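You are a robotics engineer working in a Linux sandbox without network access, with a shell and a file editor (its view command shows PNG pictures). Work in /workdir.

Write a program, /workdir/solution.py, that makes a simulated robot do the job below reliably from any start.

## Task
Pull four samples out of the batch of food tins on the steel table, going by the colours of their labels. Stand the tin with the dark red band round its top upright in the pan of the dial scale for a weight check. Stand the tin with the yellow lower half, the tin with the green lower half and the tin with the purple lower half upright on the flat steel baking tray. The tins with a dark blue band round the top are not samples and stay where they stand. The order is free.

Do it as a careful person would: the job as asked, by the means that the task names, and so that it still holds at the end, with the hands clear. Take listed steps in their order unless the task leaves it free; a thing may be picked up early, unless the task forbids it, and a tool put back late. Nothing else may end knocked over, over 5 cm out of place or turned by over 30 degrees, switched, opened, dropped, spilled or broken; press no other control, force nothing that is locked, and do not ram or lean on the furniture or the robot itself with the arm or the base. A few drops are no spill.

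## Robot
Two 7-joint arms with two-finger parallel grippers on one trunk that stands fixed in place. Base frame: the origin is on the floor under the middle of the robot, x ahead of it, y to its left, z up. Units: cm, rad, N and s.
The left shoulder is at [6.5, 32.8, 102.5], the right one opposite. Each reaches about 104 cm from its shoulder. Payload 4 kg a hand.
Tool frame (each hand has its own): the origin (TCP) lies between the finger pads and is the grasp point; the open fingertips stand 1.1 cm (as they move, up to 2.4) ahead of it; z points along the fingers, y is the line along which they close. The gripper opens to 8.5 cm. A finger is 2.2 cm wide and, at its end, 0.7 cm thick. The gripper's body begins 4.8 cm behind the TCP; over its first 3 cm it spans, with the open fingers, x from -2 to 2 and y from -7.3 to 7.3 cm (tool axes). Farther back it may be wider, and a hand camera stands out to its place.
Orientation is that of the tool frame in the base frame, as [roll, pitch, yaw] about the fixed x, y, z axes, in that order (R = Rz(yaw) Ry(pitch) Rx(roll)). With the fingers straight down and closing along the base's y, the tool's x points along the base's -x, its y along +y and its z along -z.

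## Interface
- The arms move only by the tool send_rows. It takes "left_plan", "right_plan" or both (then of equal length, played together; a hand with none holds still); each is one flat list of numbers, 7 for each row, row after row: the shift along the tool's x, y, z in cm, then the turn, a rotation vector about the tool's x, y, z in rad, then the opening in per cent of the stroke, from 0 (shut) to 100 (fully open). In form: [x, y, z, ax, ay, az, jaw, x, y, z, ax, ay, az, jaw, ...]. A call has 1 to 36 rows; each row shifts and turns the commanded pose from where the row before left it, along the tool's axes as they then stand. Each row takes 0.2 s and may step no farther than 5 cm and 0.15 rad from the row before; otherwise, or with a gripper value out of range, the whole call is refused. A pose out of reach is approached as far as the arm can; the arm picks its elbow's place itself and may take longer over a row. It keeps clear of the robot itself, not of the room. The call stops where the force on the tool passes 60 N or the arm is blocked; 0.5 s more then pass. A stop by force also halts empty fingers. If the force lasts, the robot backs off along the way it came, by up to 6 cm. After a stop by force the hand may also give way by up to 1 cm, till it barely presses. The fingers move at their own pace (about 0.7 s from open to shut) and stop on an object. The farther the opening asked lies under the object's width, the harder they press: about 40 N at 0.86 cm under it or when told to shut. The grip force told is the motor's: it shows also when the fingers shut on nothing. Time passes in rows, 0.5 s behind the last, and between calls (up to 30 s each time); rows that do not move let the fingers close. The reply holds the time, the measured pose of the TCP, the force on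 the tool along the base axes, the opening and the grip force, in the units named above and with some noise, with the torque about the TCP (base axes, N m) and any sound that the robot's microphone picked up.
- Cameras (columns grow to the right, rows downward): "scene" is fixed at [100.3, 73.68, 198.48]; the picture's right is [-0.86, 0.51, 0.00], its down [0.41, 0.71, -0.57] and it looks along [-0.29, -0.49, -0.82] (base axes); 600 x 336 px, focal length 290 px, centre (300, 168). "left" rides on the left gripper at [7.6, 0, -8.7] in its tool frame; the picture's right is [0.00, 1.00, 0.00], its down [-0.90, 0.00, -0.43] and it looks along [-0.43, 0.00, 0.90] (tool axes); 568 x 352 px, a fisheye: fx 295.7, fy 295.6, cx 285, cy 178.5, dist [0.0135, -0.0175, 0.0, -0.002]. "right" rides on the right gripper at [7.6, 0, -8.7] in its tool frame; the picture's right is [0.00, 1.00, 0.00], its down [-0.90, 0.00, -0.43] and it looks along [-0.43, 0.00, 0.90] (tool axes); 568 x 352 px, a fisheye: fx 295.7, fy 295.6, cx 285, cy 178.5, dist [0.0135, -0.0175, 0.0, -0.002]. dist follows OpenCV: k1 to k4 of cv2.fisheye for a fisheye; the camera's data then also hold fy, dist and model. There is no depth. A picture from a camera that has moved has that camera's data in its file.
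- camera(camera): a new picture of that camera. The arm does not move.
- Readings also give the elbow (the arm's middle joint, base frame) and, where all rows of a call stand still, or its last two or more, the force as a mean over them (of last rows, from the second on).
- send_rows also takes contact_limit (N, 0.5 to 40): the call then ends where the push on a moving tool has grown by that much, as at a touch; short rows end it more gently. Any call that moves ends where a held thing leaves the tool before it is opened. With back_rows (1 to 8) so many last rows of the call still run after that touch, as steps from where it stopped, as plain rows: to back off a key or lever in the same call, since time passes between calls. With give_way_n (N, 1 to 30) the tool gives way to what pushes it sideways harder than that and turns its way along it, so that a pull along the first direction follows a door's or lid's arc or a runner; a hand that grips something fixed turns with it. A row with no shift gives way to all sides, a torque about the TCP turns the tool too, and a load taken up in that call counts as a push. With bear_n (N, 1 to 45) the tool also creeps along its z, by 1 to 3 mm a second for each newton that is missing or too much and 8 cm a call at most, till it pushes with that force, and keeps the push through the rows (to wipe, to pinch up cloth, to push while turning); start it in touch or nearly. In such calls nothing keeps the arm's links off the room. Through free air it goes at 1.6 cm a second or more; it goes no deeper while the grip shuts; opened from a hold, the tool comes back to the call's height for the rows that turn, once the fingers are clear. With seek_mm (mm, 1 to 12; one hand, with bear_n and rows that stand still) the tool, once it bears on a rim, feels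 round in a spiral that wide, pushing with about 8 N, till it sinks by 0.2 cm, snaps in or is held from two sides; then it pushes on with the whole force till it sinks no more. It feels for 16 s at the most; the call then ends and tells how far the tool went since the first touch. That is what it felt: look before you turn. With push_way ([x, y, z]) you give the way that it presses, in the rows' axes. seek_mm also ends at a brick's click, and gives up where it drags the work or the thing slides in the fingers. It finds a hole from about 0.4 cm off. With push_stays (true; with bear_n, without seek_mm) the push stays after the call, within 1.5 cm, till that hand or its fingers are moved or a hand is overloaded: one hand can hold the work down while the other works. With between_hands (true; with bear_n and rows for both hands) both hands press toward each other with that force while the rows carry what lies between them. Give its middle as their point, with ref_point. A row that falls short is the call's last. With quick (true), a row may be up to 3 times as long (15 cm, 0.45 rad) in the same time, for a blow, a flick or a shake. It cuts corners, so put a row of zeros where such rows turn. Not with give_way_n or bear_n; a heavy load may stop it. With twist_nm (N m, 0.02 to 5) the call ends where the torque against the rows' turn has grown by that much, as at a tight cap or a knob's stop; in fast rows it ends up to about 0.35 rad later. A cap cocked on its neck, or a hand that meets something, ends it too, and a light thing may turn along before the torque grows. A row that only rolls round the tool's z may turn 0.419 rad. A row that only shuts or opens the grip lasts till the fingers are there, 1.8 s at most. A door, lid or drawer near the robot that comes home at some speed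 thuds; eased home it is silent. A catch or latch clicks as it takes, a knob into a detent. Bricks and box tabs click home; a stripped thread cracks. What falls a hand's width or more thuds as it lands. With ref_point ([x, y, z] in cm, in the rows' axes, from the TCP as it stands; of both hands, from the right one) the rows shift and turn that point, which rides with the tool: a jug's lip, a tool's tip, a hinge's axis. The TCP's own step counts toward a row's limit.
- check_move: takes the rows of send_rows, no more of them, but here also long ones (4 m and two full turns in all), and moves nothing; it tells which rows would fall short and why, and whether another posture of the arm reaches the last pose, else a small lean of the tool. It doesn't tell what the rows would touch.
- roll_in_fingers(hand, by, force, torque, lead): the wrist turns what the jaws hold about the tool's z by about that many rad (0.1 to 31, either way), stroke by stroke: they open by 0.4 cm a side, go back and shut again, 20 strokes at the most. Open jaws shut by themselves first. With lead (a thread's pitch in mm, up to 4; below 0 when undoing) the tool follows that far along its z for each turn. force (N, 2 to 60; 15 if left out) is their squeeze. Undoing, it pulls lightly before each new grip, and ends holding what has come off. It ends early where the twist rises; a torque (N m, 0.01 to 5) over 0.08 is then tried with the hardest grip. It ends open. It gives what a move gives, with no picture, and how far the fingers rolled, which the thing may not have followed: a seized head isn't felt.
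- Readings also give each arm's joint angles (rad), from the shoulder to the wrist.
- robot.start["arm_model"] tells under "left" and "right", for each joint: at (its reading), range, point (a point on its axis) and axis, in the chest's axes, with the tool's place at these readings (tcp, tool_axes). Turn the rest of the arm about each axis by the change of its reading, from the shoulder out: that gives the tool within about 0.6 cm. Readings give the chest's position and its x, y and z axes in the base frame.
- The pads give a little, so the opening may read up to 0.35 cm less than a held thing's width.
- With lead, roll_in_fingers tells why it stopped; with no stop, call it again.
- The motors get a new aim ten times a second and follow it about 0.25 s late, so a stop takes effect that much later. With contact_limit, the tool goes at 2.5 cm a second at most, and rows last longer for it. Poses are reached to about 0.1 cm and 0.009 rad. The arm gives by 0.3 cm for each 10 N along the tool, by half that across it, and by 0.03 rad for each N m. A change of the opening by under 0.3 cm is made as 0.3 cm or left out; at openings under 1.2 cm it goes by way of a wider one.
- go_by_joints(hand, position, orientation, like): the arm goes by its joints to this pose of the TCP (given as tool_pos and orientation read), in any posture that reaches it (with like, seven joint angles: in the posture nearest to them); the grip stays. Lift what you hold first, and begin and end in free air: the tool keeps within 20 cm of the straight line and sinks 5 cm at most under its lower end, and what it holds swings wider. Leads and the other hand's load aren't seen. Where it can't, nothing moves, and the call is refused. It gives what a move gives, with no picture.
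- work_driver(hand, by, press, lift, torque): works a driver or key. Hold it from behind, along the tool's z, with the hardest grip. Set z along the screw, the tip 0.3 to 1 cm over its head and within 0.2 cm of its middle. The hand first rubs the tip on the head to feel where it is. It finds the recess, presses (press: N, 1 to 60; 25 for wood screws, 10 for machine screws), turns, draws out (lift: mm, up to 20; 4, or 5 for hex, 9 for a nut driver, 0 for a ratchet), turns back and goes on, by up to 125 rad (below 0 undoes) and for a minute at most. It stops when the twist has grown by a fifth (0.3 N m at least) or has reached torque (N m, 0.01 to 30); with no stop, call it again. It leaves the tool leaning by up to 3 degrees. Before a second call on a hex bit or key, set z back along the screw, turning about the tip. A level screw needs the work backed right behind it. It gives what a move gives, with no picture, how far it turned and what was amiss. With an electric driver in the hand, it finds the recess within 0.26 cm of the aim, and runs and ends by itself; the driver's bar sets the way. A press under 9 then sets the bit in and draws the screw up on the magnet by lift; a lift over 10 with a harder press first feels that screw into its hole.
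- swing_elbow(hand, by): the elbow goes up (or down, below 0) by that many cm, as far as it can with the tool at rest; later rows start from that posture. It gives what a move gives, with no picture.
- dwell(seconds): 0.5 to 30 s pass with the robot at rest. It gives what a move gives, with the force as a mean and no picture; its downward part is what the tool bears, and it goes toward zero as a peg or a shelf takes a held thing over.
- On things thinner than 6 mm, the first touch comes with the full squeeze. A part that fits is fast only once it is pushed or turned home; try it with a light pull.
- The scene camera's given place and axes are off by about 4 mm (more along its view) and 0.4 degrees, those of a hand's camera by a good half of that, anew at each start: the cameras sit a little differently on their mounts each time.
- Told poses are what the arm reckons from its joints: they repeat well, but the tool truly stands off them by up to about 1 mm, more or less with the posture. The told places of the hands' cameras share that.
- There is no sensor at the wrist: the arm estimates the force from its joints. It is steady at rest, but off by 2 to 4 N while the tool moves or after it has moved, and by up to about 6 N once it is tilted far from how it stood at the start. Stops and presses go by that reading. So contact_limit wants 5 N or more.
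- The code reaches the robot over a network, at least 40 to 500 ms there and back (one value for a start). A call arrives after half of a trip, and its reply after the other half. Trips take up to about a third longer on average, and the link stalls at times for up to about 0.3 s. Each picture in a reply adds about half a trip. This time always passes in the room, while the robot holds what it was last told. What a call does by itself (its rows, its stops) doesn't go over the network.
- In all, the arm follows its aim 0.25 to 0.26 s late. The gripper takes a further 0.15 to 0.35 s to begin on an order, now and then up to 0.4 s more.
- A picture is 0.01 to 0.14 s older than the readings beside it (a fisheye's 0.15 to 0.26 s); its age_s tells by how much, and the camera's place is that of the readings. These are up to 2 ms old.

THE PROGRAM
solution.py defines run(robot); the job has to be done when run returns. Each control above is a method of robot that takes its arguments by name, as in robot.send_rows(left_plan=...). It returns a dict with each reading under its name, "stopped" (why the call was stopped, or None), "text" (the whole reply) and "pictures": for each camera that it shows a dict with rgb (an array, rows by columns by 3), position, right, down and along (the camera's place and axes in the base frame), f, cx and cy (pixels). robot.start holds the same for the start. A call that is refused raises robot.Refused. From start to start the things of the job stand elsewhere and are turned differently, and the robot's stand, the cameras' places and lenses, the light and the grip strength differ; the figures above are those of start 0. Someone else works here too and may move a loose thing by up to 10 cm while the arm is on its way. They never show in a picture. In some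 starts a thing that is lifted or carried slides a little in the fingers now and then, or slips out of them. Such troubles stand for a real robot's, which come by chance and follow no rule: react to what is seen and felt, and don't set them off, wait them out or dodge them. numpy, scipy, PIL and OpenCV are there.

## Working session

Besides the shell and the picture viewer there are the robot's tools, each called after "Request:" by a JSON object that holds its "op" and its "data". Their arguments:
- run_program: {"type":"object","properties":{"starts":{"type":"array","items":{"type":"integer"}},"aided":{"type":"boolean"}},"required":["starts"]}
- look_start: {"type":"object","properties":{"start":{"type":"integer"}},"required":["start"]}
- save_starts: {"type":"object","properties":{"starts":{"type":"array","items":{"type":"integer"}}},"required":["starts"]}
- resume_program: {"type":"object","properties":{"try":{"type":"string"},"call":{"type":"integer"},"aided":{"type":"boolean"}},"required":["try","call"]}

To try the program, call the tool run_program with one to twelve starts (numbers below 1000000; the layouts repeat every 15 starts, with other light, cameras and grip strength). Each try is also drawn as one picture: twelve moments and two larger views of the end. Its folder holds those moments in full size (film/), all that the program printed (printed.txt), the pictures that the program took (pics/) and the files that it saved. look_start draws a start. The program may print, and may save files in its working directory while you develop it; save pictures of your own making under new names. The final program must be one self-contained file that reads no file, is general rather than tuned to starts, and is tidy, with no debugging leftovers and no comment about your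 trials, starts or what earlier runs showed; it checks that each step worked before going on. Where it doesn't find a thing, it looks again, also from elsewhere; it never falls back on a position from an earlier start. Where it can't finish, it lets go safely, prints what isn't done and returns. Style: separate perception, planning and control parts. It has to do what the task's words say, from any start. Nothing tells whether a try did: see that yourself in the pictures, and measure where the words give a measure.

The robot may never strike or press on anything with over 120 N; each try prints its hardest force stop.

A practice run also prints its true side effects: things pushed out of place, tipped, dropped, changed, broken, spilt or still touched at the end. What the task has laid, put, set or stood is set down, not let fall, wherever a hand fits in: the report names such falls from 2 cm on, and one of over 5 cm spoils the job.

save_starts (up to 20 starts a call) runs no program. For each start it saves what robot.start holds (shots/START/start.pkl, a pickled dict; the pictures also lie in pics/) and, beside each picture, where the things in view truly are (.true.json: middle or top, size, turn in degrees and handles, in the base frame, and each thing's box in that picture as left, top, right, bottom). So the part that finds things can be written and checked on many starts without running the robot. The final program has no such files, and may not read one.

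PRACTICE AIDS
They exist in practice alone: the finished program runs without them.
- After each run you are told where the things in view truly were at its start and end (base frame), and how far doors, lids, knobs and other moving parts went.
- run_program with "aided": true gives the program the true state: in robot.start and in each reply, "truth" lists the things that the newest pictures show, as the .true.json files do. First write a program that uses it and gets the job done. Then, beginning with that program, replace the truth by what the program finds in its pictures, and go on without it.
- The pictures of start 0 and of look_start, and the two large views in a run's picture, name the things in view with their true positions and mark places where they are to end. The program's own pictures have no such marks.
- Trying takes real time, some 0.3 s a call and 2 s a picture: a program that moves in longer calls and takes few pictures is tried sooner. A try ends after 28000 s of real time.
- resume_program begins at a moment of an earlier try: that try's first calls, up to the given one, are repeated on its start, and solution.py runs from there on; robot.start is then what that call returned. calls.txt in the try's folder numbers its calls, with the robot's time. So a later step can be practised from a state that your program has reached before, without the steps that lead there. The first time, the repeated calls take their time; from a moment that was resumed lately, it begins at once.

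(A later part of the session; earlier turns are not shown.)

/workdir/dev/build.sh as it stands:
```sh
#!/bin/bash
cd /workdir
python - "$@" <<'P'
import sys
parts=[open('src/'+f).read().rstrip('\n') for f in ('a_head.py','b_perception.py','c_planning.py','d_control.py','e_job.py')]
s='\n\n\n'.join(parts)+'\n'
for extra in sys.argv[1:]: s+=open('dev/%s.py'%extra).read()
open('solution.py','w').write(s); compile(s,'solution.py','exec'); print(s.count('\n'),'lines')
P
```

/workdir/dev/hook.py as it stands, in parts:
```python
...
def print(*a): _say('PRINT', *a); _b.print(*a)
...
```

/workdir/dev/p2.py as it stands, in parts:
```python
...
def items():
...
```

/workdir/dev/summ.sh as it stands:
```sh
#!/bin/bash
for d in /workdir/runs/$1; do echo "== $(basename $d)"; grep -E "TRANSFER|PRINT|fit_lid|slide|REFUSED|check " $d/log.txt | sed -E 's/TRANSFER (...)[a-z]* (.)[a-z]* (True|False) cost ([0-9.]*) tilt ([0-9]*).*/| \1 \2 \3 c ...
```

Request:
{"op": "run_program", "data": {"starts": [318,324,325,326,338,339,340,341,353,354,355,356]}}

```text
start 318: the program ran to its end; ended at 249 s after 131 calls; force stops 0; side effects: none; picture: runs/016_start318/film.png
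truly, at the start (base frame, cm): peach halves tin middle [64.3, -5.9, 95.5], turned -62.0 degrees; scale pan top [80.2, -21.9, 112.8], turned 135.0 degrees; sweetcorn tin middle [51.3, 8.7, 95.5], turned 96.0 degrees; baking tray top [77.7, 25.8, 90.4], turned 49.0 degrees; garden peas tin middle [48.1, -2.8, 95.5], turned 46.0 degrees; black cherries tin middle [56.8, -13.8, 95.5], turned -62.0 degrees; coconut milk tin middle [55.2, -31.1, 95.5], turned 135.0 degrees; coconut milk tin middle [46.0, -21.9, 95.5], turned 135.0 degrees; coconut milk tin middle [36.8, -12.7, 95.5], turned 135.0 degrees; dial scale cradle middle [80.2, -21.9, 112.0], slid to -0.0 (shut -0.2, open 1.6); scale pan middle [80.2, -21.9, 114.7], turned 135.0 degrees; dial scale middle [80.2, -18.9, 99.8], turned -180.0 degrees; dial scale needle middle [80.2, -10.5, 100.7], turned to -0.0 degrees (shut -60.0, open 380.0)
truly, at the end (base frame, cm): peach halves tin middle [80.2, -21.4, 118.2], turned -79.0 degrees; scale pan top [80.2, -21.9, 112.7], turned 135.0 degrees; sweetcorn tin middle [78.1, 18.5, 95.9], turned 128.0 degrees; baking tray top [77.7, 25.8, 90.4], turned 49.0 degrees; garden peas tin middle [74.0, 30.4, 95.9], turned 84.0 degrees; black cherries tin middle [66.0, 21.4, 95.9], turned -60.0 degrees; coconut milk tin middle [46.0, -21.9, 95.5], turned 135.0 degrees; coconut milk tin middle [55.2, -31.1, 95.5], turned 135.0 degrees; coconut milk tin middle [36.8, -12.7, 95.5], turned 135.0 degrees; first aid box door middle [61.5, -47.5, 159.8], turned to 0.0 degrees (shut 0.0, open 110.0)
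truly, parts that move: dial scale cradle slides from -2 (shut) to 16 (open) mm: -0 at the start, -0 to 1.4 on the way, 1.4 at the end; dial scale needle turns from -60 (shut) to 380 (open) degrees: -0 at the start, -0 to 34.2 on the way, 33.3 at the end; first aid box door turns from 0 (shut) to 110 (open) degrees: 0 at the start, 0 to 0 on the way, 0 at the end
cpu 33 pics 35 t 249.2

start 324: the program ran to its end; ended at 316 s after 153 calls; force stops 0; side effects: none; picture: runs/016_start324/film.png
truly, at the start (base frame, cm): peach halves tin middle [72.1, 1.5, 95.5], turned 58.0 degrees; scale pan top [83.7, -18.4, 112.8], turned 135.0 degrees; sweetcorn tin middle [58.5, 5.3, 95.5], turned 177.0 degrees; baking tray top [81.8, 26.4, 90.4], turned 135.0 degrees; garden peas tin middle [51.8, -2.8, 95.5], turned -140.0 degrees; black cherries tin middle [63.4, -8.2, 95.5], turned -142.0 degrees; coconut milk tin middle [58.7, -27.6, 95.5], turned 135.0 degrees; coconut milk tin middle [49.5, -18.4, 95.5], turned 135.0 degrees; coconut milk tin middle [40.3, -9.2, 95.5], turned 135.0 degrees; dial scale cradle middle [83.7, -18.4, 112.0], slid to -0.0 (shut -0.2, open 1.6); scale pan middle [83.7, -18.4, 114.7], turned 135.0 degrees; dial scale middle [83.7, -15.4, 99.8], turned -180.0 degrees; dial scale needle middle [83.7, -7.0, 100.7], turned to -0.0 degrees (shut -60.0, open 380.0)
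truly, at the end (base frame, cm): peach halves tin middle [83.8, -18.3, 118.2], turned 56.0 degrees; scale pan top [83.7, -18.4, 112.7], turned 135.0 degrees; sweetcorn tin middle [82.4, 33.0, 95.9], turned -161.0 degrees; baking tray top [81.8, 26.4, 90.4], turned 135.0 degrees; garden peas tin middle [78.5, 21.0, 95.9], turned -127.0 degrees; black cherries tin middle [70.2, 29.6, 95.9], turned -110.0 degrees; coconut milk tin middle [49.5, -18.4, 95.5], turned 135.0 degrees; coconut milk tin middle [58.7, -27.6, 95.5], turned 135.0 degrees; coconut milk tin middle [40.3, -9.2, 95.5], turned 135.0 degrees
truly, parts that move: dial scale cradle slides from -2 (shut) to 16 (open) mm: -0 at the start, -0 to 1.4 on the way, 1.4 at the end; dial scale needle turns from -60 (shut) to 380 (open) degrees: -0 at the start, -0 to 33.3 on the way, 33.3 at the end; first aid box door turns from 0 (shut) to 110 (open) degrees: 0 at the start, 0 to 0 on the way, 0 at the end; fire blanket slides from 0 (shut) to 200 (open) mm: 0 at the start, 0 to 0 on the way, 0 at the end
Looking again: the yellow tin isn't where it was.
cpu 47 pics 40 t 316.0

start 325: the program ran to its end; ended at 291 s after 141 calls; force stops 0; side effects: none; picture: runs/016_start325/film.png
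truly, at the start (base frame, cm): peach halves tin middle [58.7, 7.4, 95.5], turned -43.0 degrees; scale pan top [80.2, -14.8, 112.8], turned 135.0 degrees; sweetcorn tin middle [49.6, 14.4, 95.5], turned 106.0 degrees; baking tray top [78.2, 30.0, 90.4], turned 135.0 degrees; garden peas tin middle [42.9, 6.2, 95.5], turned -141.0 degrees; black cherries tin middle [54.3, -4.5, 95.5], turned 98.0 degrees; coconut milk tin middle [55.2, -24.0, 95.5], turned 135.0 degrees; coconut milk tin middle [46.0, -14.8, 95.5], turned 135.0 degrees; coconut milk tin middle [36.8, -5.7, 95.5], turned 135.0 degrees
truly, at the end (base frame, cm): peach halves tin middle [79.8, -15.1, 118.2], turned -68.0 degrees; scale pan top [80.2, -14.8, 112.7], turned 135.0 degrees; sweetcorn tin middle [78.8, 36.9, 95.9], turned 146.0 degrees; baking tray top [78.2, 30.0, 90.4], turned 135.0 degrees; garden peas tin middle [75.2, 24.8, 95.9], turned -111.0 degrees; black cherries tin middle [66.9, 33.3, 95.9], turned 153.0 degrees; coconut milk tin middle [55.2, -24.0, 95.5], turned 135.0 degrees; coconut milk tin middle [46.0, -14.8, 95.5], turned 135.0 degrees; first aid box door middle [61.5, -40.4, 159.8], turned to 0.0 degrees (shut 0.0, open 110.0); coconut milk tin middle [36.8, -5.7, 95.5], turned 135.0 degrees; fire blanket middle [49.6, -59.7, 162.6], slid to 0.0 (shut 0.0, open 20.0)
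truly, parts that move: first aid box door turns from 0 (shut) to 110 (open) degrees: 0 at the start, 0 to 0 on the way, 0 at the end; fire blanket slides from 0 (shut) to 200 (open) mm: 0 at the start, 0 to 0 on the way, 0 at the end; dial scale cradle slides from -2 (shut) to 16 (open) mm: -0 at the start, -0 to 1.4 on the way, 1.4 at the end; dial scale needle turns from -60 (shut) to 380 (open) degrees: -0 at the start, -0 to 33.4 on the way, 33.4 at the end
Looking again: the yellow tin isn't where it was.
cpu 48 pics 39 t 290.8

start 326: the program ran to its end; ended at 540 s after 274 calls; force stops 0; side effects: none; picture: runs/016_start326/film.png
truly, at the start (base frame, cm): peach halves tin middle [66.3, 4.5, 95.5], turned -49.0 degrees; scale pan top [80.2, -14.8, 112.8], turned 135.0 degrees; sweetcorn tin middle [60.6, 15.3, 95.5], turned -159.0 degrees; baking tray top [79.2, 35.6, 90.4], turned 46.0 degrees; garden peas tin middle [43.3, 5.7, 95.5], turned -160.0 degrees; black cherries tin middle [55.5, -0.5, 95.5], turned -176.0 degrees; coconut milk tin middle [55.2, -24.0, 95.5], turned 135.0 degrees; coconut milk tin middle [46.0, -14.8, 95.5], turned 135.0 degrees; coconut milk tin middle [36.8, -5.7, 95.5], turned 135.0 degrees
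truly, at the end (base frame, cm): peach halves tin middle [80.3, -14.7, 118.2], turned 4.0 degrees; scale pan top [80.2, -14.9, 112.7], turned 135.0 degrees; sweetcorn tin middle [79.5, 28.1, 95.9], turned -145.0 degrees; baking tray top [79.2, 35.6, 90.4], turned 46.0 degrees; garden peas tin middle [75.9, 40.1, 95.9], turned -115.0 degrees; black cherries tin middle [67.6, 31.6, 95.9], turned -143.0 degrees; coconut milk tin middle [55.2, -24.0, 95.5], turned 135.0 degrees; coconut milk tin middle [46.0, -14.8, 95.5], turned 135.0 degrees; first aid box door middle [61.5, -40.4, 159.8], turned to 0.0 degrees (shut 0.0, open 110.0); coconut milk tin middle [36.8, -5.7, 95.5], turned 135.0 degrees; fire blanket middle [49.6, -59.7, 162.6], slid to 0.0 (shut 0.0, open 20.0)
truly, parts that move: first aid box door turns from 0 (shut) to 110 (open) degrees: 0 at the start, 0 to 0 on the way, 0 at the end; fire blanket slides from 0 (shut) to 200 (open) mm: 0 at the start, 0 to 0 on the way, 0 at the end; dial scale cradle slides from -2 (shut) to 16 (open) mm: -0 at the start, -0 to 1.5 on the way, 1.4 at the end; dial scale needle turns from -60 (shut) to 380 (open) degrees: -0 at the start, -0 to 35.8 on the way, 33.3 at the end
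Looking again: the tin has slipped out of the fingers.
Looking again: the tin has slipped out of the fingers.
Looking again: the red tin isn't where it was.
cpu 80 pics 62 t 540.0

start 338: the program ran to its end; ended at 395 s after 204 calls; force stops 0; side effects: tin tipped; picture: runs/016_start338/film.png
truly, at the start (base frame, cm): peach halves tin middle [44.6, 50.9, 95.5], turned -14.0 degrees; scale pan top [67.2, 46.2, 112.8], turned -180.0 degrees; sweetcorn tin middle [27.4, 48.4, 95.5], turned 34.0 degrees; baking tray top [34.1, 76.5, 90.4], turned -180.0 degrees; garden peas tin middle [30.8, 32.6, 95.5], turned -9.0 degrees; black cherries tin middle [44.9, 39.5, 95.5], turned -5.0 degrees; coconut milk tin middle [43.0, 22.0, 95.5], turned 180.0 degrees; coconut milk tin middle [30.0, 22.0, 95.5], turned 180.0 degrees; coconut milk tin middle [56.0, 22.0, 95.5], turned 180.0 degrees; dial scale cradle middle [67.2, 46.2, 112.0], slid to -0.0 (shut -0.2, open 1.6); scale pan middle [67.2, 46.2, 114.7], turned -180.0 degrees; dial scale needle middle [59.1, 54.3, 100.7], turned to -0.0 degrees (shut -60.0, open 380.0); dial scale middle [65.1, 48.3, 99.8], turned -135.0 degrees; induction hob front left knob middle [8.6, -50.5, 96.5], turned to 0.0 degrees (shut 0.0, open 170.0)
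truly, at the end (base frame, cm): peach halves tin middle [55.4, 58.4, 93.7], turned 136.0 degrees; scale pan top [67.2, 46.2, 112.8], turned -180.0 degrees; sweetcorn tin middle [29.5, 81.6, 95.9], turned 3.0 degrees; baking tray top [34.1, 76.5, 90.4], turned -180.0 degrees; garden peas tin middle [23.5, 70.6, 95.9], turned -16.0 degrees; black cherries tin middle [35.5, 70.6, 95.9], turned 9.0 degrees; coconut milk tin middle [43.0, 22.0, 95.5], turned 180.0 degrees; scale pan middle [67.2, 46.2, 114.7], turned -180.0 degrees; coconut milk tin middle [30.0, 22.0, 95.5], turned 180.0 degrees; dial scale cradle middle [67.2, 46.2, 112.0], slid to 0.0 (shut -0.2, open 1.6); coconut milk tin middle [56.0, 22.0, 95.5], turned 180.0 degrees; dial scale needle middle [59.1, 54.2, 100.7], turned to 0.0 degrees (shut -60.0, open 380.0); dial scale middle [65.1, 48.3, 99.8], turned -135.0 degrees
truly, parts that move: dial scale cradle slides from -2 (shut) to 16 (open) mm: -0 at the start, -0 to -0 on the way, 0 at the end; dial scale needle turns from -60 (shut) to 380 (open) degrees: -0 at the start, -0 to -0 on the way, 0 at the end; induction hob front left knob turns from 0 (shut) to 170 (open) degrees: 0 at the start, 0 to 0 on the way, 0 at the end; first aid box door turns from 0 (shut) to 110 (open) degrees: 0 at the start, 0 to 0 on the way, 0 at the end
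Looking again: the purple tin isn't where it was.
Looking again: the tin has slipped out of the fingers.
Looking again: the tin has slipped out of the fingers.
Looking again: the tin has slipped out of the fingers.
Not done: the red tin isn't known to stand in the pan.
cpu 80 pics 55 t 395.1

start 339: the program ran to its end; ended at 325 s after 164 calls; force stops 0; side effects: none; picture: runs/016_start339/film.png
truly, at the start (base frame, cm): peach halves tin middle [72.1, 1.5, 95.5], turned 58.0 degrees; scale pan top [83.7, -18.4, 112.8], turned 135.0 degrees; sweetcorn tin middle [58.5, 5.3, 95.5], turned 177.0 degrees; baking tray top [81.8, 26.4, 90.4], turned 135.0 degrees; garden peas tin middle [51.8, -2.8, 95.5], turned -140.0 degrees; black cherries tin middle [63.4, -8.2, 95.5], turned -142.0 degrees; coconut milk tin middle [58.7, -27.6, 95.5], turned 135.0 degrees; coconut milk tin middle [49.5, -18.4, 95.5], turned 135.0 degrees; coconut milk tin middle [40.3, -9.2, 95.5], turned 135.0 degrees; dial scale cradle middle [83.7, -18.4, 112.0], slid to -0.0 (shut -0.2, open 1.6); scale pan middle [83.7, -18.4, 114.7], turned 135.0 degrees; dial scale middle [83.7, -15.4, 99.8], turned -180.0 degrees; dial scale needle middle [83.7, -7.0, 100.7], turned to -0.0 degrees (shut -60.0, open 380.0)
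truly, at the end (base frame, cm): peach halves tin middle [83.9, -18.5, 118.2], turned 57.0 degrees; scale pan top [83.7, -18.4, 112.7], turned 135.0 degrees; sweetcorn tin middle [82.5, 33.4, 95.9], turned -124.0 degrees; baking tray top [81.8, 26.4, 90.4], turned 135.0 degrees; garden peas tin middle [78.6, 21.5, 95.9], turned -112.0 degrees; black cherries tin middle [70.3, 30.1, 95.9], turned -109.0 degrees; coconut milk tin middle [49.5, -18.4, 95.5], turned 135.0 degrees; coconut milk tin middle [58.7, -27.6, 95.5], turned 135.0 degrees; coconut milk tin middle [40.3, -9.2, 95.5], turned 135.0 degrees; first aid box door middle [65.1, -44.0, 159.8], turned to 0.0 degrees (shut 0.0, open 110.0)
truly, parts that move: dial scale cradle slides from -2 (shut) to 16 (open) mm: -0 at the start, -0 to 1.4 on the way, 1.4 at the end; dial scale needle turns from -60 (shut) to 380 (open) degrees: -0 at the start, -0 to 33.4 on the way, 33.4 at the end; first aid box door turns from 0 (shut) to 110 (open) degrees: 0 at the start, 0 to 0 on the way, 0 at the end; fire blanket slides from 0 (shut) to 200 (open) mm: 0 at the start, 0 to 0 on the way, 0 at the end
Looking again: the green tin isn't where it was.
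cpu 50 pics 42 t 325.0

start 340: the program ran to its end; ended at 289 s after 144 calls; force stops 0; side effects: none; picture: runs/016_start340/film.png
truly, at the start (base frame, cm): peach halves tin middle [58.7, 7.4, 95.5], turned -43.0 degrees; scale pan top [80.2, -14.8, 112.8], turned 135.0 degrees; sweetcorn tin middle [49.6, 14.4, 95.5], turned 106.0 degrees; baking tray top [78.2, 30.0, 90.4], turned 135.0 degrees; garden peas tin middle [42.9, 6.2, 95.5], turned -141.0 degrees; black cherries tin middle [54.3, -4.5, 95.5], turned 98.0 degrees; coconut milk tin middle [55.2, -24.0, 95.5], turned 135.0 degrees; coconut milk tin middle [46.0, -14.8, 95.5], turned 135.0 degrees; coconut milk tin middle [36.8, -5.7, 95.5], turned 135.0 degrees; dial scale cradle middle [80.2, -14.8, 112.0], slid to -0.0 (shut -0.2, open 1.6); scale pan middle [80.2, -14.8, 114.7], turned 135.0 degrees; dial scale middle [80.2, -11.8, 99.8], turned -180.0 degrees; dial scale needle middle [80.2, -3.5, 100.7], turned to -0.0 degrees (shut -60.0, open 380.0)
truly, at the end (base frame, cm): peach halves tin middle [80.2, -14.6, 118.2], turned -67.0 degrees; scale pan top [80.2, -14.8, 112.7], turned 135.0 degrees; sweetcorn tin middle [78.5, 37.1, 95.9], turned 160.0 degrees; baking tray top [78.2, 30.0, 90.4], turned 135.0 degrees; garden peas tin middle [74.7, 25.2, 95.9], turned -109.0 degrees; black cherries tin middle [66.5, 33.7, 95.9], turned 152.0 degrees; coconut milk tin middle [55.2, -24.0, 95.5], turned 135.0 degrees; coconut milk tin middle [46.0, -14.8, 95.5], turned 135.0 degrees; first aid box door middle [61.5, -40.4, 159.8], turned to 0.0 degrees (shut 0.0, open 110.0); coconut milk tin middle [36.8, -5.7, 95.5], turned 135.0 degrees; fire blanket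 middle [49.6, -59.7, 162.6], slid to 0.0 (shut 0.0, open 20.0)
truly, parts that move: dial scale cradle slides from -2 (shut) to 16 (open) mm: -0 at the start, -0 to 1.4 on the way, 1.4 at the end; dial scale needle turns from -60 (shut) to 380 (open) degrees: -0 at the start, -0 to 33.3 on the way, 33.3 at the end; first aid box door turns from 0 (shut) to 110 (open) degrees: 0 at the start, 0 to 0 on the way, 0 at the end; fire blanket slides from 0 (shut) to 200 (open) mm: 0 at the start, 0 to 0 on the way, 0 at the end
Looking again: the tin has slipped out of the fingers.
cpu 48 pics 39 t 289.1

start 341: the program ran to its end; ended at 433 s after 212 calls; force stops 0; side effects: none; picture: runs/016_start341/film.png
truly, at the start (base frame, cm): peach halves tin middle [66.3, 4.5, 95.5], turned -49.0 degrees; scale pan top [80.2, -14.8, 112.8], turned 135.0 degrees; sweetcorn tin middle [60.6, 15.3, 95.5], turned -159.0 degrees; baking tray top [79.2, 35.6, 90.4], turned 46.0 degrees; garden peas tin middle [43.3, 5.7, 95.5], turned -160.0 degrees; black cherries tin middle [55.5, -0.5, 95.5], turned -176.0 degrees; coconut milk tin middle [55.2, -24.0, 95.5], turned 135.0 degrees; coconut milk tin middle [46.0, -14.8, 95.5], turned 135.0 degrees; coconut milk tin middle [36.8, -5.7, 95.5], turned 135.0 degrees
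truly, at the end (base frame, cm): peach halves tin middle [80.0, -14.9, 118.2], turned -75.0 degrees; scale pan top [80.2, -14.8, 112.7], turned 135.0 degrees; sweetcorn tin middle [79.8, 28.0, 95.9], turned -144.0 degrees; baking tray top [79.2, 35.6, 90.4], turned 46.0 degrees; garden peas tin middle [76.1, 40.0, 95.9], turned -134.0 degrees; black cherries tin middle [67.7, 31.4, 95.9], turned -144.0 degrees; coconut milk tin middle [55.2, -24.0, 95.5], turned 135.0 degrees; coconut milk tin middle [46.0, -14.8, 95.5], turned 135.0 degrees; first aid box door middle [61.5, -40.4, 159.8], turned to 0.0 degrees (shut 0.0, open 110.0); coconut milk tin middle [36.8, -5.7, 95.5], turned 135.0 degrees; fire blanket middle [49.6, -59.7, 162.6], slid to 0.0 (shut 0.0, open 20.0)
truly, parts that move: first aid box door turns from 0 (shut) to 110 (open) degrees: 0 at the start, 0 to 0 on the way, 0 at the end; fire blanket slides from 0 (shut) to 200 (open) mm: 0 at the start, 0 to 0 on the way, 0 at the end; dial scale cradle slides from -2 (shut) to 16 (open) mm: -0 at the start, -0 to 1.4 on the way, 1.4 at the end; dial scale needle turns from -60 (shut) to 380 (open) degrees: -0 at the start, -0 to 33.4 on the way, 33.4 at the end
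Looking again: the red tin isn't where it was.
cpu 64 pics 50 t 433.0

start 353: the program ran to its end; ended at 237 s after 120 calls; force stops 0; side effects: none; picture: runs/016_start353/film.png
truly, at the start (base frame, cm): peach halves tin middle [44.6, 50.9, 95.5], turned -14.0 degrees; scale pan top [67.2, 46.2, 112.8], turned -180.0 degrees; sweetcorn tin middle [27.4, 48.4, 95.5], turned 34.0 degrees; baking tray top [34.1, 76.5, 90.4], turned -180.0 degrees; garden peas tin middle [30.8, 32.6, 95.5], turned -9.0 degrees; black cherries tin middle [44.9, 39.5, 95.5], turned -5.0 degrees; coconut milk tin middle [43.0, 22.0, 95.5], turned 180.0 degrees; coconut milk tin middle [30.0, 22.0, 95.5], turned 180.0 degrees; coconut milk tin middle [56.0, 22.0, 95.5], turned 180.0 degrees; dial scale cradle middle [67.2, 46.2, 112.0], slid to -0.0 (shut -0.2, open 1.6); scale pan middle [67.2, 46.2, 114.7], turned -180.0 degrees; dial scale needle middle [59.1, 54.3, 100.7], turned to -0.0 degrees (shut -60.0, open 380.0); dial scale middle [65.1, 48.3, 99.8], turned -135.0 degrees; induction hob front left knob middle [8.6, -50.5, 96.5], turned to 0.0 degrees (shut 0.0, open 170.0)
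truly, at the end (base frame, cm): peach halves tin middle [67.5, 46.3, 118.2], turned 19.0 degrees; scale pan top [67.2, 46.2, 112.7], turned -180.0 degrees; sweetcorn tin middle [29.7, 81.5, 95.9], turned 1.0 degrees; baking tray top [34.1, 76.5, 90.4], turned 180.0 degrees; garden peas tin middle [23.5, 70.6, 95.9], turned -16.0 degrees; black cherries tin middle [35.6, 70.5, 95.9], turned 8.0 degrees; coconut milk tin middle [43.0, 22.0, 95.5], turned 180.0 degrees; scale pan middle [67.2, 46.2, 114.5], turned -180.0 degrees; coconut milk tin middle [30.0, 22.0, 95.5], turned 180.0 degrees; coconut milk tin middle [56.0, 22.0, 95.5], turned 180.0 degrees; dial scale needle middle [58.9, 54.0, 100.6], turned to 33.4 degrees (shut -60.0, open 380.0); dial scale middle [65.1, 48.3, 99.8], turned -135.0 degrees
truly, parts that move: dial scale cradle slides from -2 (shut) to 16 (open) mm: -0 at the start, -0 to 1.4 on the way, 1.4 at the end; dial scale needle turns from -60 (shut) to 380 (open) degrees: -0 at the start, -0 to 33.4 on the way, 33.4 at the end; induction hob front left knob turns from 0 (shut) to 170 (open) degrees: 0 at the start, 0 to 0 on the way, 0 at the end; first aid box door turns from 0 (shut) to 110 (open) degrees: 0 at the start, 0 to 0 on the way, 0 at the end
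cpu 42 pics 36 t 237.1

start 354: the program ran to its end; ended at 293 s after 153 calls; force stops 0; side effects: none; picture: runs/016_start354/film.png
truly, at the start (base frame, cm): peach halves tin middle [72.1, 1.5, 95.5], turned 58.0 degrees; scale pan top [83.7, -18.4, 112.8], turned 135.0 degrees; sweetcorn tin middle [58.5, 5.3, 95.5], turned 177.0 degrees; baking tray top [81.8, 26.4, 90.4], turned 135.0 degrees; garden peas tin middle [51.8, -2.8, 95.5], turned -140.0 degrees; black cherries tin middle [63.4, -8.2, 95.5], turned -142.0 degrees; coconut milk tin middle [49.5, -18.4, 95.5], turned 135.0 degrees; coconut milk tin middle [58.7, -27.6, 95.5], turned 135.0 degrees; coconut milk tin middle [40.3, -9.2, 95.5], turned 135.0 degrees
truly, at the end (base frame, cm): peach halves tin middle [83.6, -18.2, 118.2], turned 56.0 degrees; scale pan top [83.7, -18.4, 112.7], turned 135.0 degrees; sweetcorn tin middle [82.3, 33.3, 95.9], turned -165.0 degrees; baking tray top [81.8, 26.4, 90.4], turned 135.0 degrees; garden peas tin middle [78.6, 21.3, 95.9], turned -129.0 degrees; black cherries tin middle [70.3, 29.7, 95.9], turned -124.0 degrees; coconut milk tin middle [49.5, -18.4, 95.5], turned 135.0 degrees; coconut milk tin middle [58.7, -27.6, 95.5], turned 135.0 degrees; coconut milk tin middle [40.3, -9.2, 95.5], turned 135.0 degrees
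truly, parts that move: dial scale cradle slides from -2 (shut) to 16 (open) mm: -0 at the start, -0 to 1.4 on the way, 1.4 at the end; first aid box door turns from 0 (shut) to 110 (open) degrees: 0 at the start, 0 to 0 on the way, 0 at the end; dial scale needle turns from -60 (shut) to 380 (open) degrees: -0 at the start, -0 to 33.3 on the way, 33.3 at the end; fire blanket slides from 0 (shut) to 200 (open) mm: 0 at the start, 0 to 0 on the way, 0 at the end
Looking again: the yellow tin isn't where it was.
cpu 47 pics 41 t 293.3

start 355: the program ran to its end; ended at 420 s after 200 calls; force stops 0; side effects: none; picture: runs/016_start355/film.png
truly, at the start (base frame, cm): peach halves tin middle [58.7, 7.4, 95.5], turned -43.0 degrees; scale pan top [80.2, -14.8, 112.8], turned 135.0 degrees; sweetcorn tin middle [49.6, 14.4, 95.5], turned 106.0 degrees; baking tray top [78.2, 30.0, 90.4], turned 135.0 degrees; garden peas tin middle [42.9, 6.2, 95.5], turned -141.0 degrees; black cherries tin middle [54.3, -4.5, 95.5], turned 98.0 degrees; coconut milk tin middle [55.2, -24.0, 95.5], turned 135.0 degrees; coconut milk tin middle [46.0, -14.8, 95.5], turned 135.0 degrees; coconut milk tin middle [36.8, -5.7, 95.5], turned 135.0 degrees
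truly, at the end (base frame, cm): peach halves tin middle [80.0, -14.7, 118.2], turned -71.0 degrees; scale pan top [80.2, -14.8, 112.7], turned 135.0 degrees; sweetcorn tin middle [78.8, 36.8, 95.9], turned 88.0 degrees; baking tray top [78.2, 30.0, 90.4], turned 135.0 degrees; garden peas tin middle [75.4, 24.9, 95.9], turned -116.0 degrees; black cherries tin middle [66.8, 33.3, 95.9], turned 157.0 degrees; coconut milk tin middle [55.2, -24.0, 95.5], turned 135.0 degrees; coconut milk tin middle [46.0, -14.8, 95.5], turned 135.0 degrees; first aid box door middle [61.5, -40.4, 159.8], turned to 0.0 degrees (shut 0.0, open 110.0); coconut milk tin middle [36.8, -5.7, 95.5], turned 135.0 degrees; fire blanket middle [49.6, -59.7, 162.6], slid to 0.0 (shut 0.0, open 20.0)
truly, parts that move: first aid box door turns from 0 (shut) to 110 (open) degrees: 0 at the start, 0 to 0 on the way, 0 at the end; fire blanket slides from 0 (shut) to 200 (open) mm: 0 at the start, 0 to 0 on the way, 0 at the end; dial scale cradle slides from -2 (shut) to 16 (open) mm: -0 at the start, -0 to 1.4 on the way, 1.4 at the end; dial scale needle turns from -60 (shut) to 380 (open) degrees: -0 at the start, -0 to 33.3 on the way, 33.3 at the end
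Looking again: the tin has slipped out of the fingers.
Looking again: the green tin isn't where it was.
Looking again: the tin has slipped out of the fingers.
Looking again: the tin has slipped out of the fingers.
cpu 58 pics 51 t 419.8

start 356: the program ran to its end; ended at 325 s after 170 calls; force stops 0; side effects: none; picture: runs/016_start356/film.png
truly, at the start (base frame, cm): peach halves tin middle [66.3, 4.5, 95.5], turned -49.0 degrees; scale pan top [80.2, -14.8, 112.8], turned 135.0 degrees; sweetcorn tin middle [60.6, 15.3, 95.5], turned -159.0 degrees; baking tray top [79.2, 35.6, 90.4], turned 46.0 degrees; garden peas tin middle [43.3, 5.7, 95.5], turned -160.0 degrees; black cherries tin middle [55.5, -0.5, 95.5], turned -176.0 degrees; coconut milk tin middle [55.2, -24.0, 95.5], turned 135.0 degrees; coconut milk tin middle [46.0, -14.8, 95.5], turned 135.0 degrees; coconut milk tin middle [36.8, -5.7, 95.5], turned 135.0 degrees
truly, at the end (base frame, cm): peach halves tin middle [80.3, -14.7, 118.2], turned -68.0 degrees; scale pan top [80.2, -14.8, 112.7], turned 135.0 degrees; sweetcorn tin middle [80.0, 28.8, 95.9], turned -168.0 degrees; baking tray top [79.2, 35.6, 90.4], turned 46.0 degrees; garden peas tin middle [76.1, 40.7, 95.9], turned -117.0 degrees; black cherries tin middle [67.6, 32.0, 95.9], turned -143.0 degrees; coconut milk tin middle [55.2, -24.0, 95.5], turned 135.0 degrees; coconut milk tin middle [46.0, -14.8, 95.5], turned 135.0 degrees; first aid box door middle [61.5, -40.4, 159.8], turned to 0.0 degrees (shut 0.0, open 110.0); coconut milk tin middle [36.8, -5.7, 95.5], turned 135.0 degrees; fire blanket middle [49.6, -59.7, 162.6], slid to 0.0 (shut 0.0, open 20.0)
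truly, parts that move: first aid box door turns from 0 (shut) to 110 (open) degrees: 0 at the start, 0 to 0 on the way, 0 at the end; fire blanket slides from 0 (shut) to 200 (open) mm: 0 at the start, 0 to 0 on the way, 0 at the end; dial scale cradle slides from -2 (shut) to 16 (open) mm: -0 at the start, -0 to 1.6 on the way, 1.4 at the end; dial scale needle turns from -60 (shut) to 380 (open) degrees: -0 at the start, -0 to 37.5 on the way, 33.3 at the end
Looking again: the yellow tin isn't where it was.
cpu 56 pics 44 t 324.9
```

```bash
cd /workdir; dev/summ.sh '016_start3[23][68]' | sed -E 's/(CHK )+/CHK /g'; echo; awk '/TRANSFER red/{f=1} f' runs/016_start338/log.txt | grep -v "find_" | sed -E "s/ q \[[^]]*\] e \[[^]]*\]//; s/pan \(.*\) tray \([^)]*\)//" | cut -c1-200 | grep -E "TRANSFER|PRINT|stopped|scene [0-9]|check|slide" | head -60
```

```text
== 016_start326
| yel l c0.7 t30 fit[0.1 0.2] 0.47 #31 pic7 left slide s0.3 | gre l c1.5 t30 fit[0. 0.15] 0.51 #61 pic15 left slide s0.3 | pur l c1.2 t30 fit[0.05 0.2 ] 0.54 #82 pic22 left slide s0.6 | red r c2.8 t55 fit[ 0.4 -0.3] 0.52 #107 pic29 right slide s0.3 !!the tin has slipped out of the fingers. CHK | red l False c10.9 t40 fit_lid lying (array([0.4, 0.2]), 0, '0.56') | red l False c3.9 t80 fit_lid lying (array([ 0.8, -0.1]), 0, '0.56') !!the tin has slipped out of the fingers. | red r c3.1 t55 fit[ 0.25 -0.05] 0.21 !!the red tin isn't where it was. | red l False c4.0 t80 fit_lid lying (array([0.3, 0.3]), 0, '0.57') | red r c3.3 t55 fit[-0.1 0.05] 0.60 #237 pic53 right slide s0.3 
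== 016_start338
| yel l c2.0 t20 fit[-0.25 0.25] 0.55 #43 pic9 left slide s0.3 | pur l c1.5 t25 fit[0.15 2.5 ] 0.06 !!the purple tin isn't where it was. | pur l c1.4 t20 fit[-0.05 0.15] 0.57 !!the tin has slipped out of the fingers. | pur l c1.4 t20 fit[-0.05 0.15] 0.54 !!the tin has slipped out of the fingers. | pur l c1.4 t20 fit[-0.2 0.05] 0.58 #124 pic31 left slide s0.3 | gre l c2.4 t20 fit[-0.2 0.3] 0.53 #146 pic38 left slide s0.3 | red l c2.7 t40 fit[0.35 0.1 ] 0.50 #168 pic45 left slide s0.0 !!the tin has slipped out of the fingers. PRINT Not done: the red tin isn't known to stand in the pan. 

TRANSFER red left True cost 2.7 tilt 40 [44.2, 50.9, 98.3] [[44.2, 50.9, 105.1], [66.9, 46.3, 121.1]]
  #168 pic45 left slide
   slide 0.0
  #170 send 328.8 l [44.1, 50.9, 130.3] F [1.7, -0.6, -1.2] w 5.92 stopped in row 15 (left hand): the held thing left the tool; the commanded  THUD
PRINT Looking again: the tin has slipped out of the fingers.
   scene 1  ?gr[23.4, 70.4]/0.00/0.0 ?ye[29.4, 81.9]/0.00/0.0 ?pu[35.4, 70.9]/0.00/0.0 ?re[44.1, 50.9]/0.00/0.0 ?bl[31.2, 23.6]/0.00/0.0 ?bl[55.7, 22.4]/0.00/0.0 ?bl[42.9, 21.6]/0.00/0.0
   scene 2  redLYING[0.7, 0.7, 0.0][51.4, 54.4, 93.7]/0.55/3.4 blu[55.5, 22.4]/0.37/1.2 gre[23.2, 70.2]/0.37/2.5 yel[29.5, 81.4]/0.37/1.3 blu[31.0, 23.4]/0.37/1.0 pur[35.2, 70.2]/0.36/1.7 blu[42.7, 22
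   scene 3  redLYING[0.7, 0.7, 0.0][51.4, 54.4, 93.7]/0.57/7.3 yel[29.4, 81.3]/0.42/1.9 gre[23.4, 70.3]/0.40/2.5 pur[35.4, 70.8]/0.40/2.8 blu[55.7, 22.5]/0.37/3.4 blu[31.2, 23.5]/0.36/1.0 blu[42.9, 22
   scene 1  ?reLYING[0.7, 0.7, 0.0][51.4, 54.4, 93.7]/0.00/0.0 ?ye[29.4, 81.3]/0.00/0.0 ?gr[23.4, 70.3]/0.00/0.0 ?pu[35.4, 70.8]/0.00/0.0 ?bl[55.7, 22.5]/0.00/0.0 ?bl[31.2, 23.5]/0.00/0.0 ?bl[42.9, 22
   scene 2  blu[30.2, 22.0]/0.51/1.0 blu[55.5, 21.8]/0.39/2.8 blu[42.5, 21.8]/0.36/1.0 ?reLYING[0.7, 0.7, 0.0][51.4, 54.4, 93.7]/0.00/0.0 ?ye[29.4, 81.3]/0.00/0.0 ?gr[23.4, 70.3]/0.00/0.0 ?pu[35.4, 70
   scene 3  redLYING[0.7, 0.7, 0.0][51.5, 54.3, 93.7]/0.65/3.8 blu[30.2, 21.8]/0.51/1.0 blu[55.5, 21.8]/0.39/2.7 blu[42.5, 21.8]/0.36/1.0 ?ye[29.4, 81.3]/0.00/0.0 ?gr[23.4, 70.3]/0.00/0.0 ?pu[35.4, 70
   scene 4  redLYING[0.7, 0.7, 0.0][51.4, 54.3, 93.7]/0.61/5.1 purLYING[-1.0, -0.0, -0.0][38.7, 66.5, 93.7]/0.37/0.9 blu[30.2, 21.9]/0.45/1.0 blu[42.7, 21.9]/0.43/1.0 blu[55.5, 21.9]/0.42/2.6 ?ye[29.4
   scene 5  redLYING[0.7, 0.7, 0.0][51.5, 54.4, 93.7]/0.57/8.9 yel[29.5, 81.6]/0.47/2.1 blu[30.2, 21.9]/0.45/1.0 gre[23.5, 70.4]/0.41/5.9 blu[42.7, 21.9]/0.40/1.3 pur[35.2, 70.9]/0.37/3.9 blu[55.5, 21
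   scene 6  redLYING[0.7, 0.7, 0.0][51.4, 54.4, 93.7]/0.56/12.9 blu[30.2, 21.9]/0.45/1.0 yel[29.5, 81.4]/0.43/3.3 gre[23.5, 70.4]/0.42/5.8 blu[42.7, 21.9]/0.40/1.3 pur[35.5, 70.4]/0.40/4.6 blu[55.5, 2
PRINT Not done: the red tin isn't known to stand in the pan.
```

View /workdir/runs/016_start338/film.png

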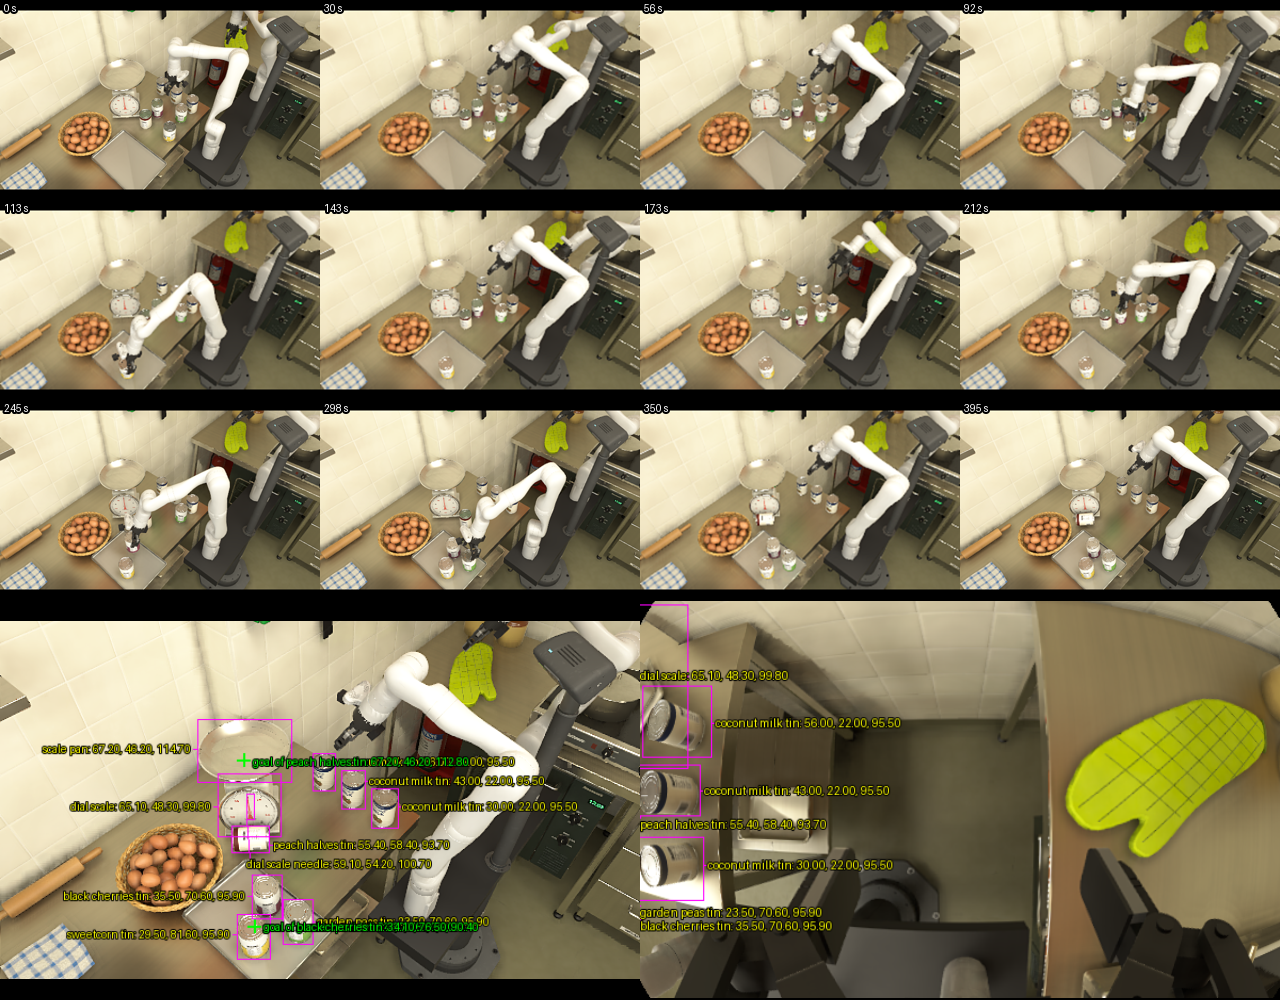

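```bash
cd /workdir; python - <<'P'
import json,glob
f=sorted(glob.glob('shots/8/pics/*scene*.true.json'))[0]
t=json.load(open(f))
for k,v in (t.items() if isinstance(t,dict) else enumerate(t)):
    if 'scale' in str(k)+str(v): print(k,str(v)[:330])
P
grep -E "pic(4[6-9]|5[0-9])" runs/016_start338/log.txt; cat dev/show.py; python dev/show.py 016_start338 47 48 51 53
```

```text
things [{'name': 'peach halves tin', 'centre': [44.6, 50.9, 95.5], 'size': [7.4, 7.4, 11.0], 'yaw': -14.0, 'tilt': 0, 'foot_top_z': [90.0, 101.0], 'box': [277, 182, 301, 223]}, {'name': 'scale pan', 'top': [67.2, 46.2, 112.8], 'size': [12.2, 12.2], 'yaw': -180.0}, {'name': 'sweetcorn tin', 'centre': [27.4, 48.4, 95.5], 'size': [7.4, 7.
  #173 pic46 scene __init__
  #176 pic47 left look_at
  #179 pic48 left look_at
  #183 pic49 scene __init__
  #186 pic50 right look_at
  #192 pic51 left look_at
  #195 pic52 left look_at
  #198 pic53 left look_at
  #201 pic54 left look_at
import sys; sys.path.insert(0,'dev')
from lib import *
d=sorted(glob.glob('runs/'+sys.argv[1]))[-1]; L=pickle.load(open(d+'/log.pkl','rb')); ims=[]
for i in map(int,sys.argv[2:]):
    e=L[i]
    for h,c in e['pictures'].items():
        im=cv2.resize(c['rgb'],(568,352)); cv2.putText(im,'%d %s %s'%(i,e['tag'],h),(5,20),0,.6,(255,0,0),2); ims.append(im)
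sheet(ims,3 if len(ims)>4 else 2)
```

View /workdir/dev/a.png

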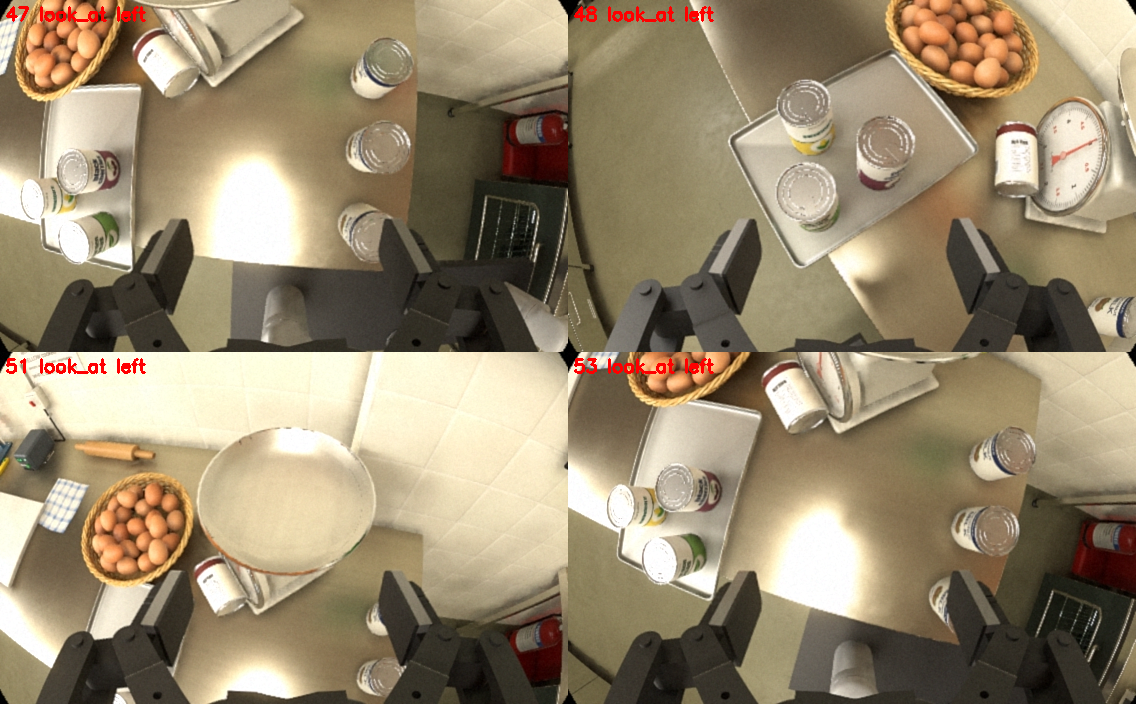

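```bash
cd /workdir; awk '/TRANSFER red/{f=1} f' runs/016_start326/log.txt | grep -v "find_" | sed -E "s/ q \[[^]]*\] e \[[^]]*\]//; s/pan \(.*\) tray \([^)]*\)//; s/\??(bl|ye|gr|pu)[a-z]?\[[^]]*\][^ ]* ?//g" | cut -c1-150 | grep -E "TRANSFER|PRINT|stopped|scene [2-9]|corrected" | head -40; cat dev/drop1.py
```

```text
TRANSFER red right True cost 2.8 tilt 55 [65.7, 4.8, 98.3] [[65.7, 4.8, 105.1], [79.9, -14.8, 121.1]]
  #102 pic28 right corrected_grip
  #109 send 224.7 r [65.6, 4.8, 128.6] F [0.0, 1.8, -2.1] w 2.24 stopped in row 13 (right hand): the held thing left the tool; the commanded THUD
PRINT Looking again: the tin has slipped out of the fingers.
   scene 2  ?re[65.6, 4.8]/0.00/0.0
   scene 3  redLYING[0.9, 0.4, 0.0][73.8, 9.3, 93.7]/0.62/2.2 ???[61.9, 21.3]/0.29/0.0
   scene 4  redLYING[0.9, 0.4, 0.0][73.8, 9.3, 93.7]/0.64/4.7 
TRANSFER red left False cost 10.9 tilt 40 [76.3, 10.5, 93.7] [[70.7, 11.6, 105.1], [48.2, 6.6, 93.7]]
  #138 pic34 left corrected_grip
  #146 send 290.3 l [48.3, 6.7, 93.9] F [0.0, 0.9, -6.7] w 7.32 stopped in row 5 (left hand): the force on the tool changed by as much as w 
   scene 2  redLYING[1.0, -0.0, 0.0][46.0, 6.7, 93.7]/0.52/2.2 
   scene 3  redLYING[1.0, -0.0, 0.0][44.9, 6.7, 94.1]/0.52/2.2 
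TRANSFER red left False cost 3.9 tilt 80 [51.4, 6.4, 94.1] [[51.4, 6.4, 105.1], [47.5, 6.4, 96.5]]
  #161 pic38 left corrected_grip
  #165 send 327.7 l [52.3, 6.4, 104.8] F [0.4, -0.9, -0.1] w 5.12 stopped in row 8 (left hand): the held thing left the tool; the commanded p 
PRINT Looking again: the tin has slipped out of the fingers.
   scene 2  red[51.3, 8.0]/0.30/1.0 
   scene 3  red[51.5, 8.0]/0.31/1.0
TRANSFER red right True cost 3.1 tilt 55 [51.5, 8.0, 98.3] [[51.5, 8.0, 105.1], [79.9, -14.8, 121.1]]
  #180 pic42 right corrected_grip
PRINT Looking again: the red tin isn't where it was.
   scene 2  redLYING[1.0, -0.1, 0.0][46.0, 9.8, 93.7]/0.56/4.0 
   scene 3  redLYING[1.0, -0.1, 0.0][46.0, 9.7, 93.7]/0.56/4.0 
TRANSFER red left False cost 4.0 tilt 80 [52.5, 9.3, 93.7] [[52.5, 9.3, 105.1], [47.6, 6.6, 96.5]]
  #198 pic46 left corrected_grip
  #205 send 405.2 l [47.6, 6.7, 96.9] F [0.8, -3.7, -6.8] w 7.32 stopped in row 30 (left hand): the force on the tool changed by as much as  
   scene 2  red[47.7, 6.5]/0.40/1.0 ???[36.7, -5.7]/0.42/0.0 
   scene 3  red[47.6, 6.5]/0.41/1.0 ???[36.6, -5.8]/0.42/0.0
   scene 4  red[47.6, 6.5]/0.38/2.2 ???[36.6, -6.0]/0.39/0.0
   scene 5  red[47.7, 6.5]/0.38/4.0 ???[36.7, -5.8]/0.37/0.0
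TRANSFER red right True cost 3.3 tilt 55 [47.7, 6.5, 98.3] [[47.7, 6.5, 105.1], [79.9, -14.8, 121.1]]
  #232 pic52 right corrected_grip
  #242 send 484.6 r [80.0, -14.8, 121.5] F [-1.2, 1.8, -2.9] w 7.32 stopped in row 34 (right hand): the force on the tool changed by as much as 
   scene 2  ???[36.7, -6.0]/0.33/0.0 ?re[79.9, -14.8, 112.8]/0.00/0.0 
   scene 3  ???[36.5, -6.2]/0.33/0.0 ?re[79.9, -14.8, 112.8]/0.00/0.0
   scene 4  red[79.5, -14.9, 112.8]/0.39/3.8 ???[36.7, -6.0]/0.34/0.0
   scene 5  red[79.5, -14.9, 112.8]/0.39/3.8 ???[36.5, -6.1]/0.37/0.0
   scene 6  red[79.5, -14.9, 112.8]/0.39/3.8 ???[36.5, -6.0]/0.36/0.0


_deliver = Handling.deliver
_state = {}
def _deliver_dropping(h):
    if not _state: _state.update(rng=np.random.default_rng(int(h.rig.robot.start['pictures']['scene']['position'][0] * 100))); _state['n'] = _state['rng'].integers(0, 3)
    _state['n'] -= 1
    tr = h.transfer
    if _state['n'] != -1 or GOALS[h.tin.colour] != 'tray': return _deliver(h)
    want = _state['rng'].choice([-1.5, -0.5, 1.5, 2.5])
    p = min(trace(tr.carry[:-1]) + between(tr.carry[-3], tr.carry[-2], np.linspace(0, 1, 100)), key=lambda p: abs(h.scene.tray.inside_by(p.at) - want))
    h.follow([h.trail[0].at_least(tr.carry[0].at[2])] + (tr.carry[1:-2] if h.scene.tray.inside_by(tr.carry[1].at) < want else []) + [p])
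    h.arm.set_jaw(OPEN); h.tin.foot = np.append(p.at[:2], TABLE_Z); h.rig.robot.dwell(seconds=2)
    print('DROP', h.tin.colour, want, _f(p.at), [(t['centre'], t['tilt'], t['yaw'] + 90) for t in h.rig.robot.camera(camera='scene')['truth'] if t['name'].endswith(' tin') and t['tilt'] > 3])
    raise Trouble('test drop')
Handling.deliver = _deliver_dropping
_run1 = _run
def _run(r): _state.clear(); _run1(r)
```

```bash
cd /workdir; dev/build.sh; awk 'length>120' solution.py | wc -l; grep -cE "open\(|pickle|truth|hook" solution.py; diff dev/sol_015.py solution.py; md5sum solution.py
```

```text
1293 lines
0
0
170c170,171
<     """The scale's pan: the middle of its rim, and its score in close views once these have confirmed it."""
---
>     """The scale's pan: the middle of its rim. Once close views have confirmed it, it has its score in these and the
>     fixed camera's view of that time."""
172a174
>     overview: "View" = None
176c178
<     """The baking tray: the middle of its rim, its turn, and its score in close views once these have confirmed it."""
---
>     """The baking tray: the middle of its rim and its turn. It is confirmed as the pan is."""
179a182
>     overview: "View" = None
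525a529,536
> def has_moved(find, known, overview):
>     """Whether the fixed camera clearly sees the tray or the pan elsewhere than it did. From so far off a place may be
>     wrong by some cm, but always alike, so its views are only compared with each other."""
>     was, score_then = find([known.overview], known.centre, 12.0)
>     score_now, score_in_place = (find([overview], was.centre, within)[1] for within in (12.0, 1.5))
>     return min(score_then, score_now) > max(CLEAR_SCORE, 2 * score_in_place)
> 
> 
528a540
>     overview, *close_views = views
533d544
<     close_views = [view for view in views if view.close]
536,539c547,551
<         found = closer._replace(confirmed=close_score)
<     if settled and found.confirmed < known.confirmed:
<         return found if flat_distance(found.centre, known.centre) > (2.0 if found.confirmed else 3.0) else known
<     return found
---
>         found = closer._replace(confirmed=close_score, overview=overview)
>     if not settled or found.confirmed > known.confirmed:
>         return found
>     moved = flat_distance(found.centre, known.centre) > 2.0 if found.confirmed else has_moved(find, known, overview)
>     return found if moved else known
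583c595
<     """The scene that these views show, given what was known before."""
---
>     """The scene that these views show, given what was known before. The first view is the fixed camera's."""
587c599
<     close_views = [view for view in views if view.close]
---
>     close_views = views[1:]
1178c1190
<         if flat_distance(seen.centre, known.centre) > 2.0:
---
>         if not seen.confirmed or flat_distance(seen.centre, known.centre) > 2.0:
f46b4fdacdb7fee259a85c38dd7bd883  solution.py
```

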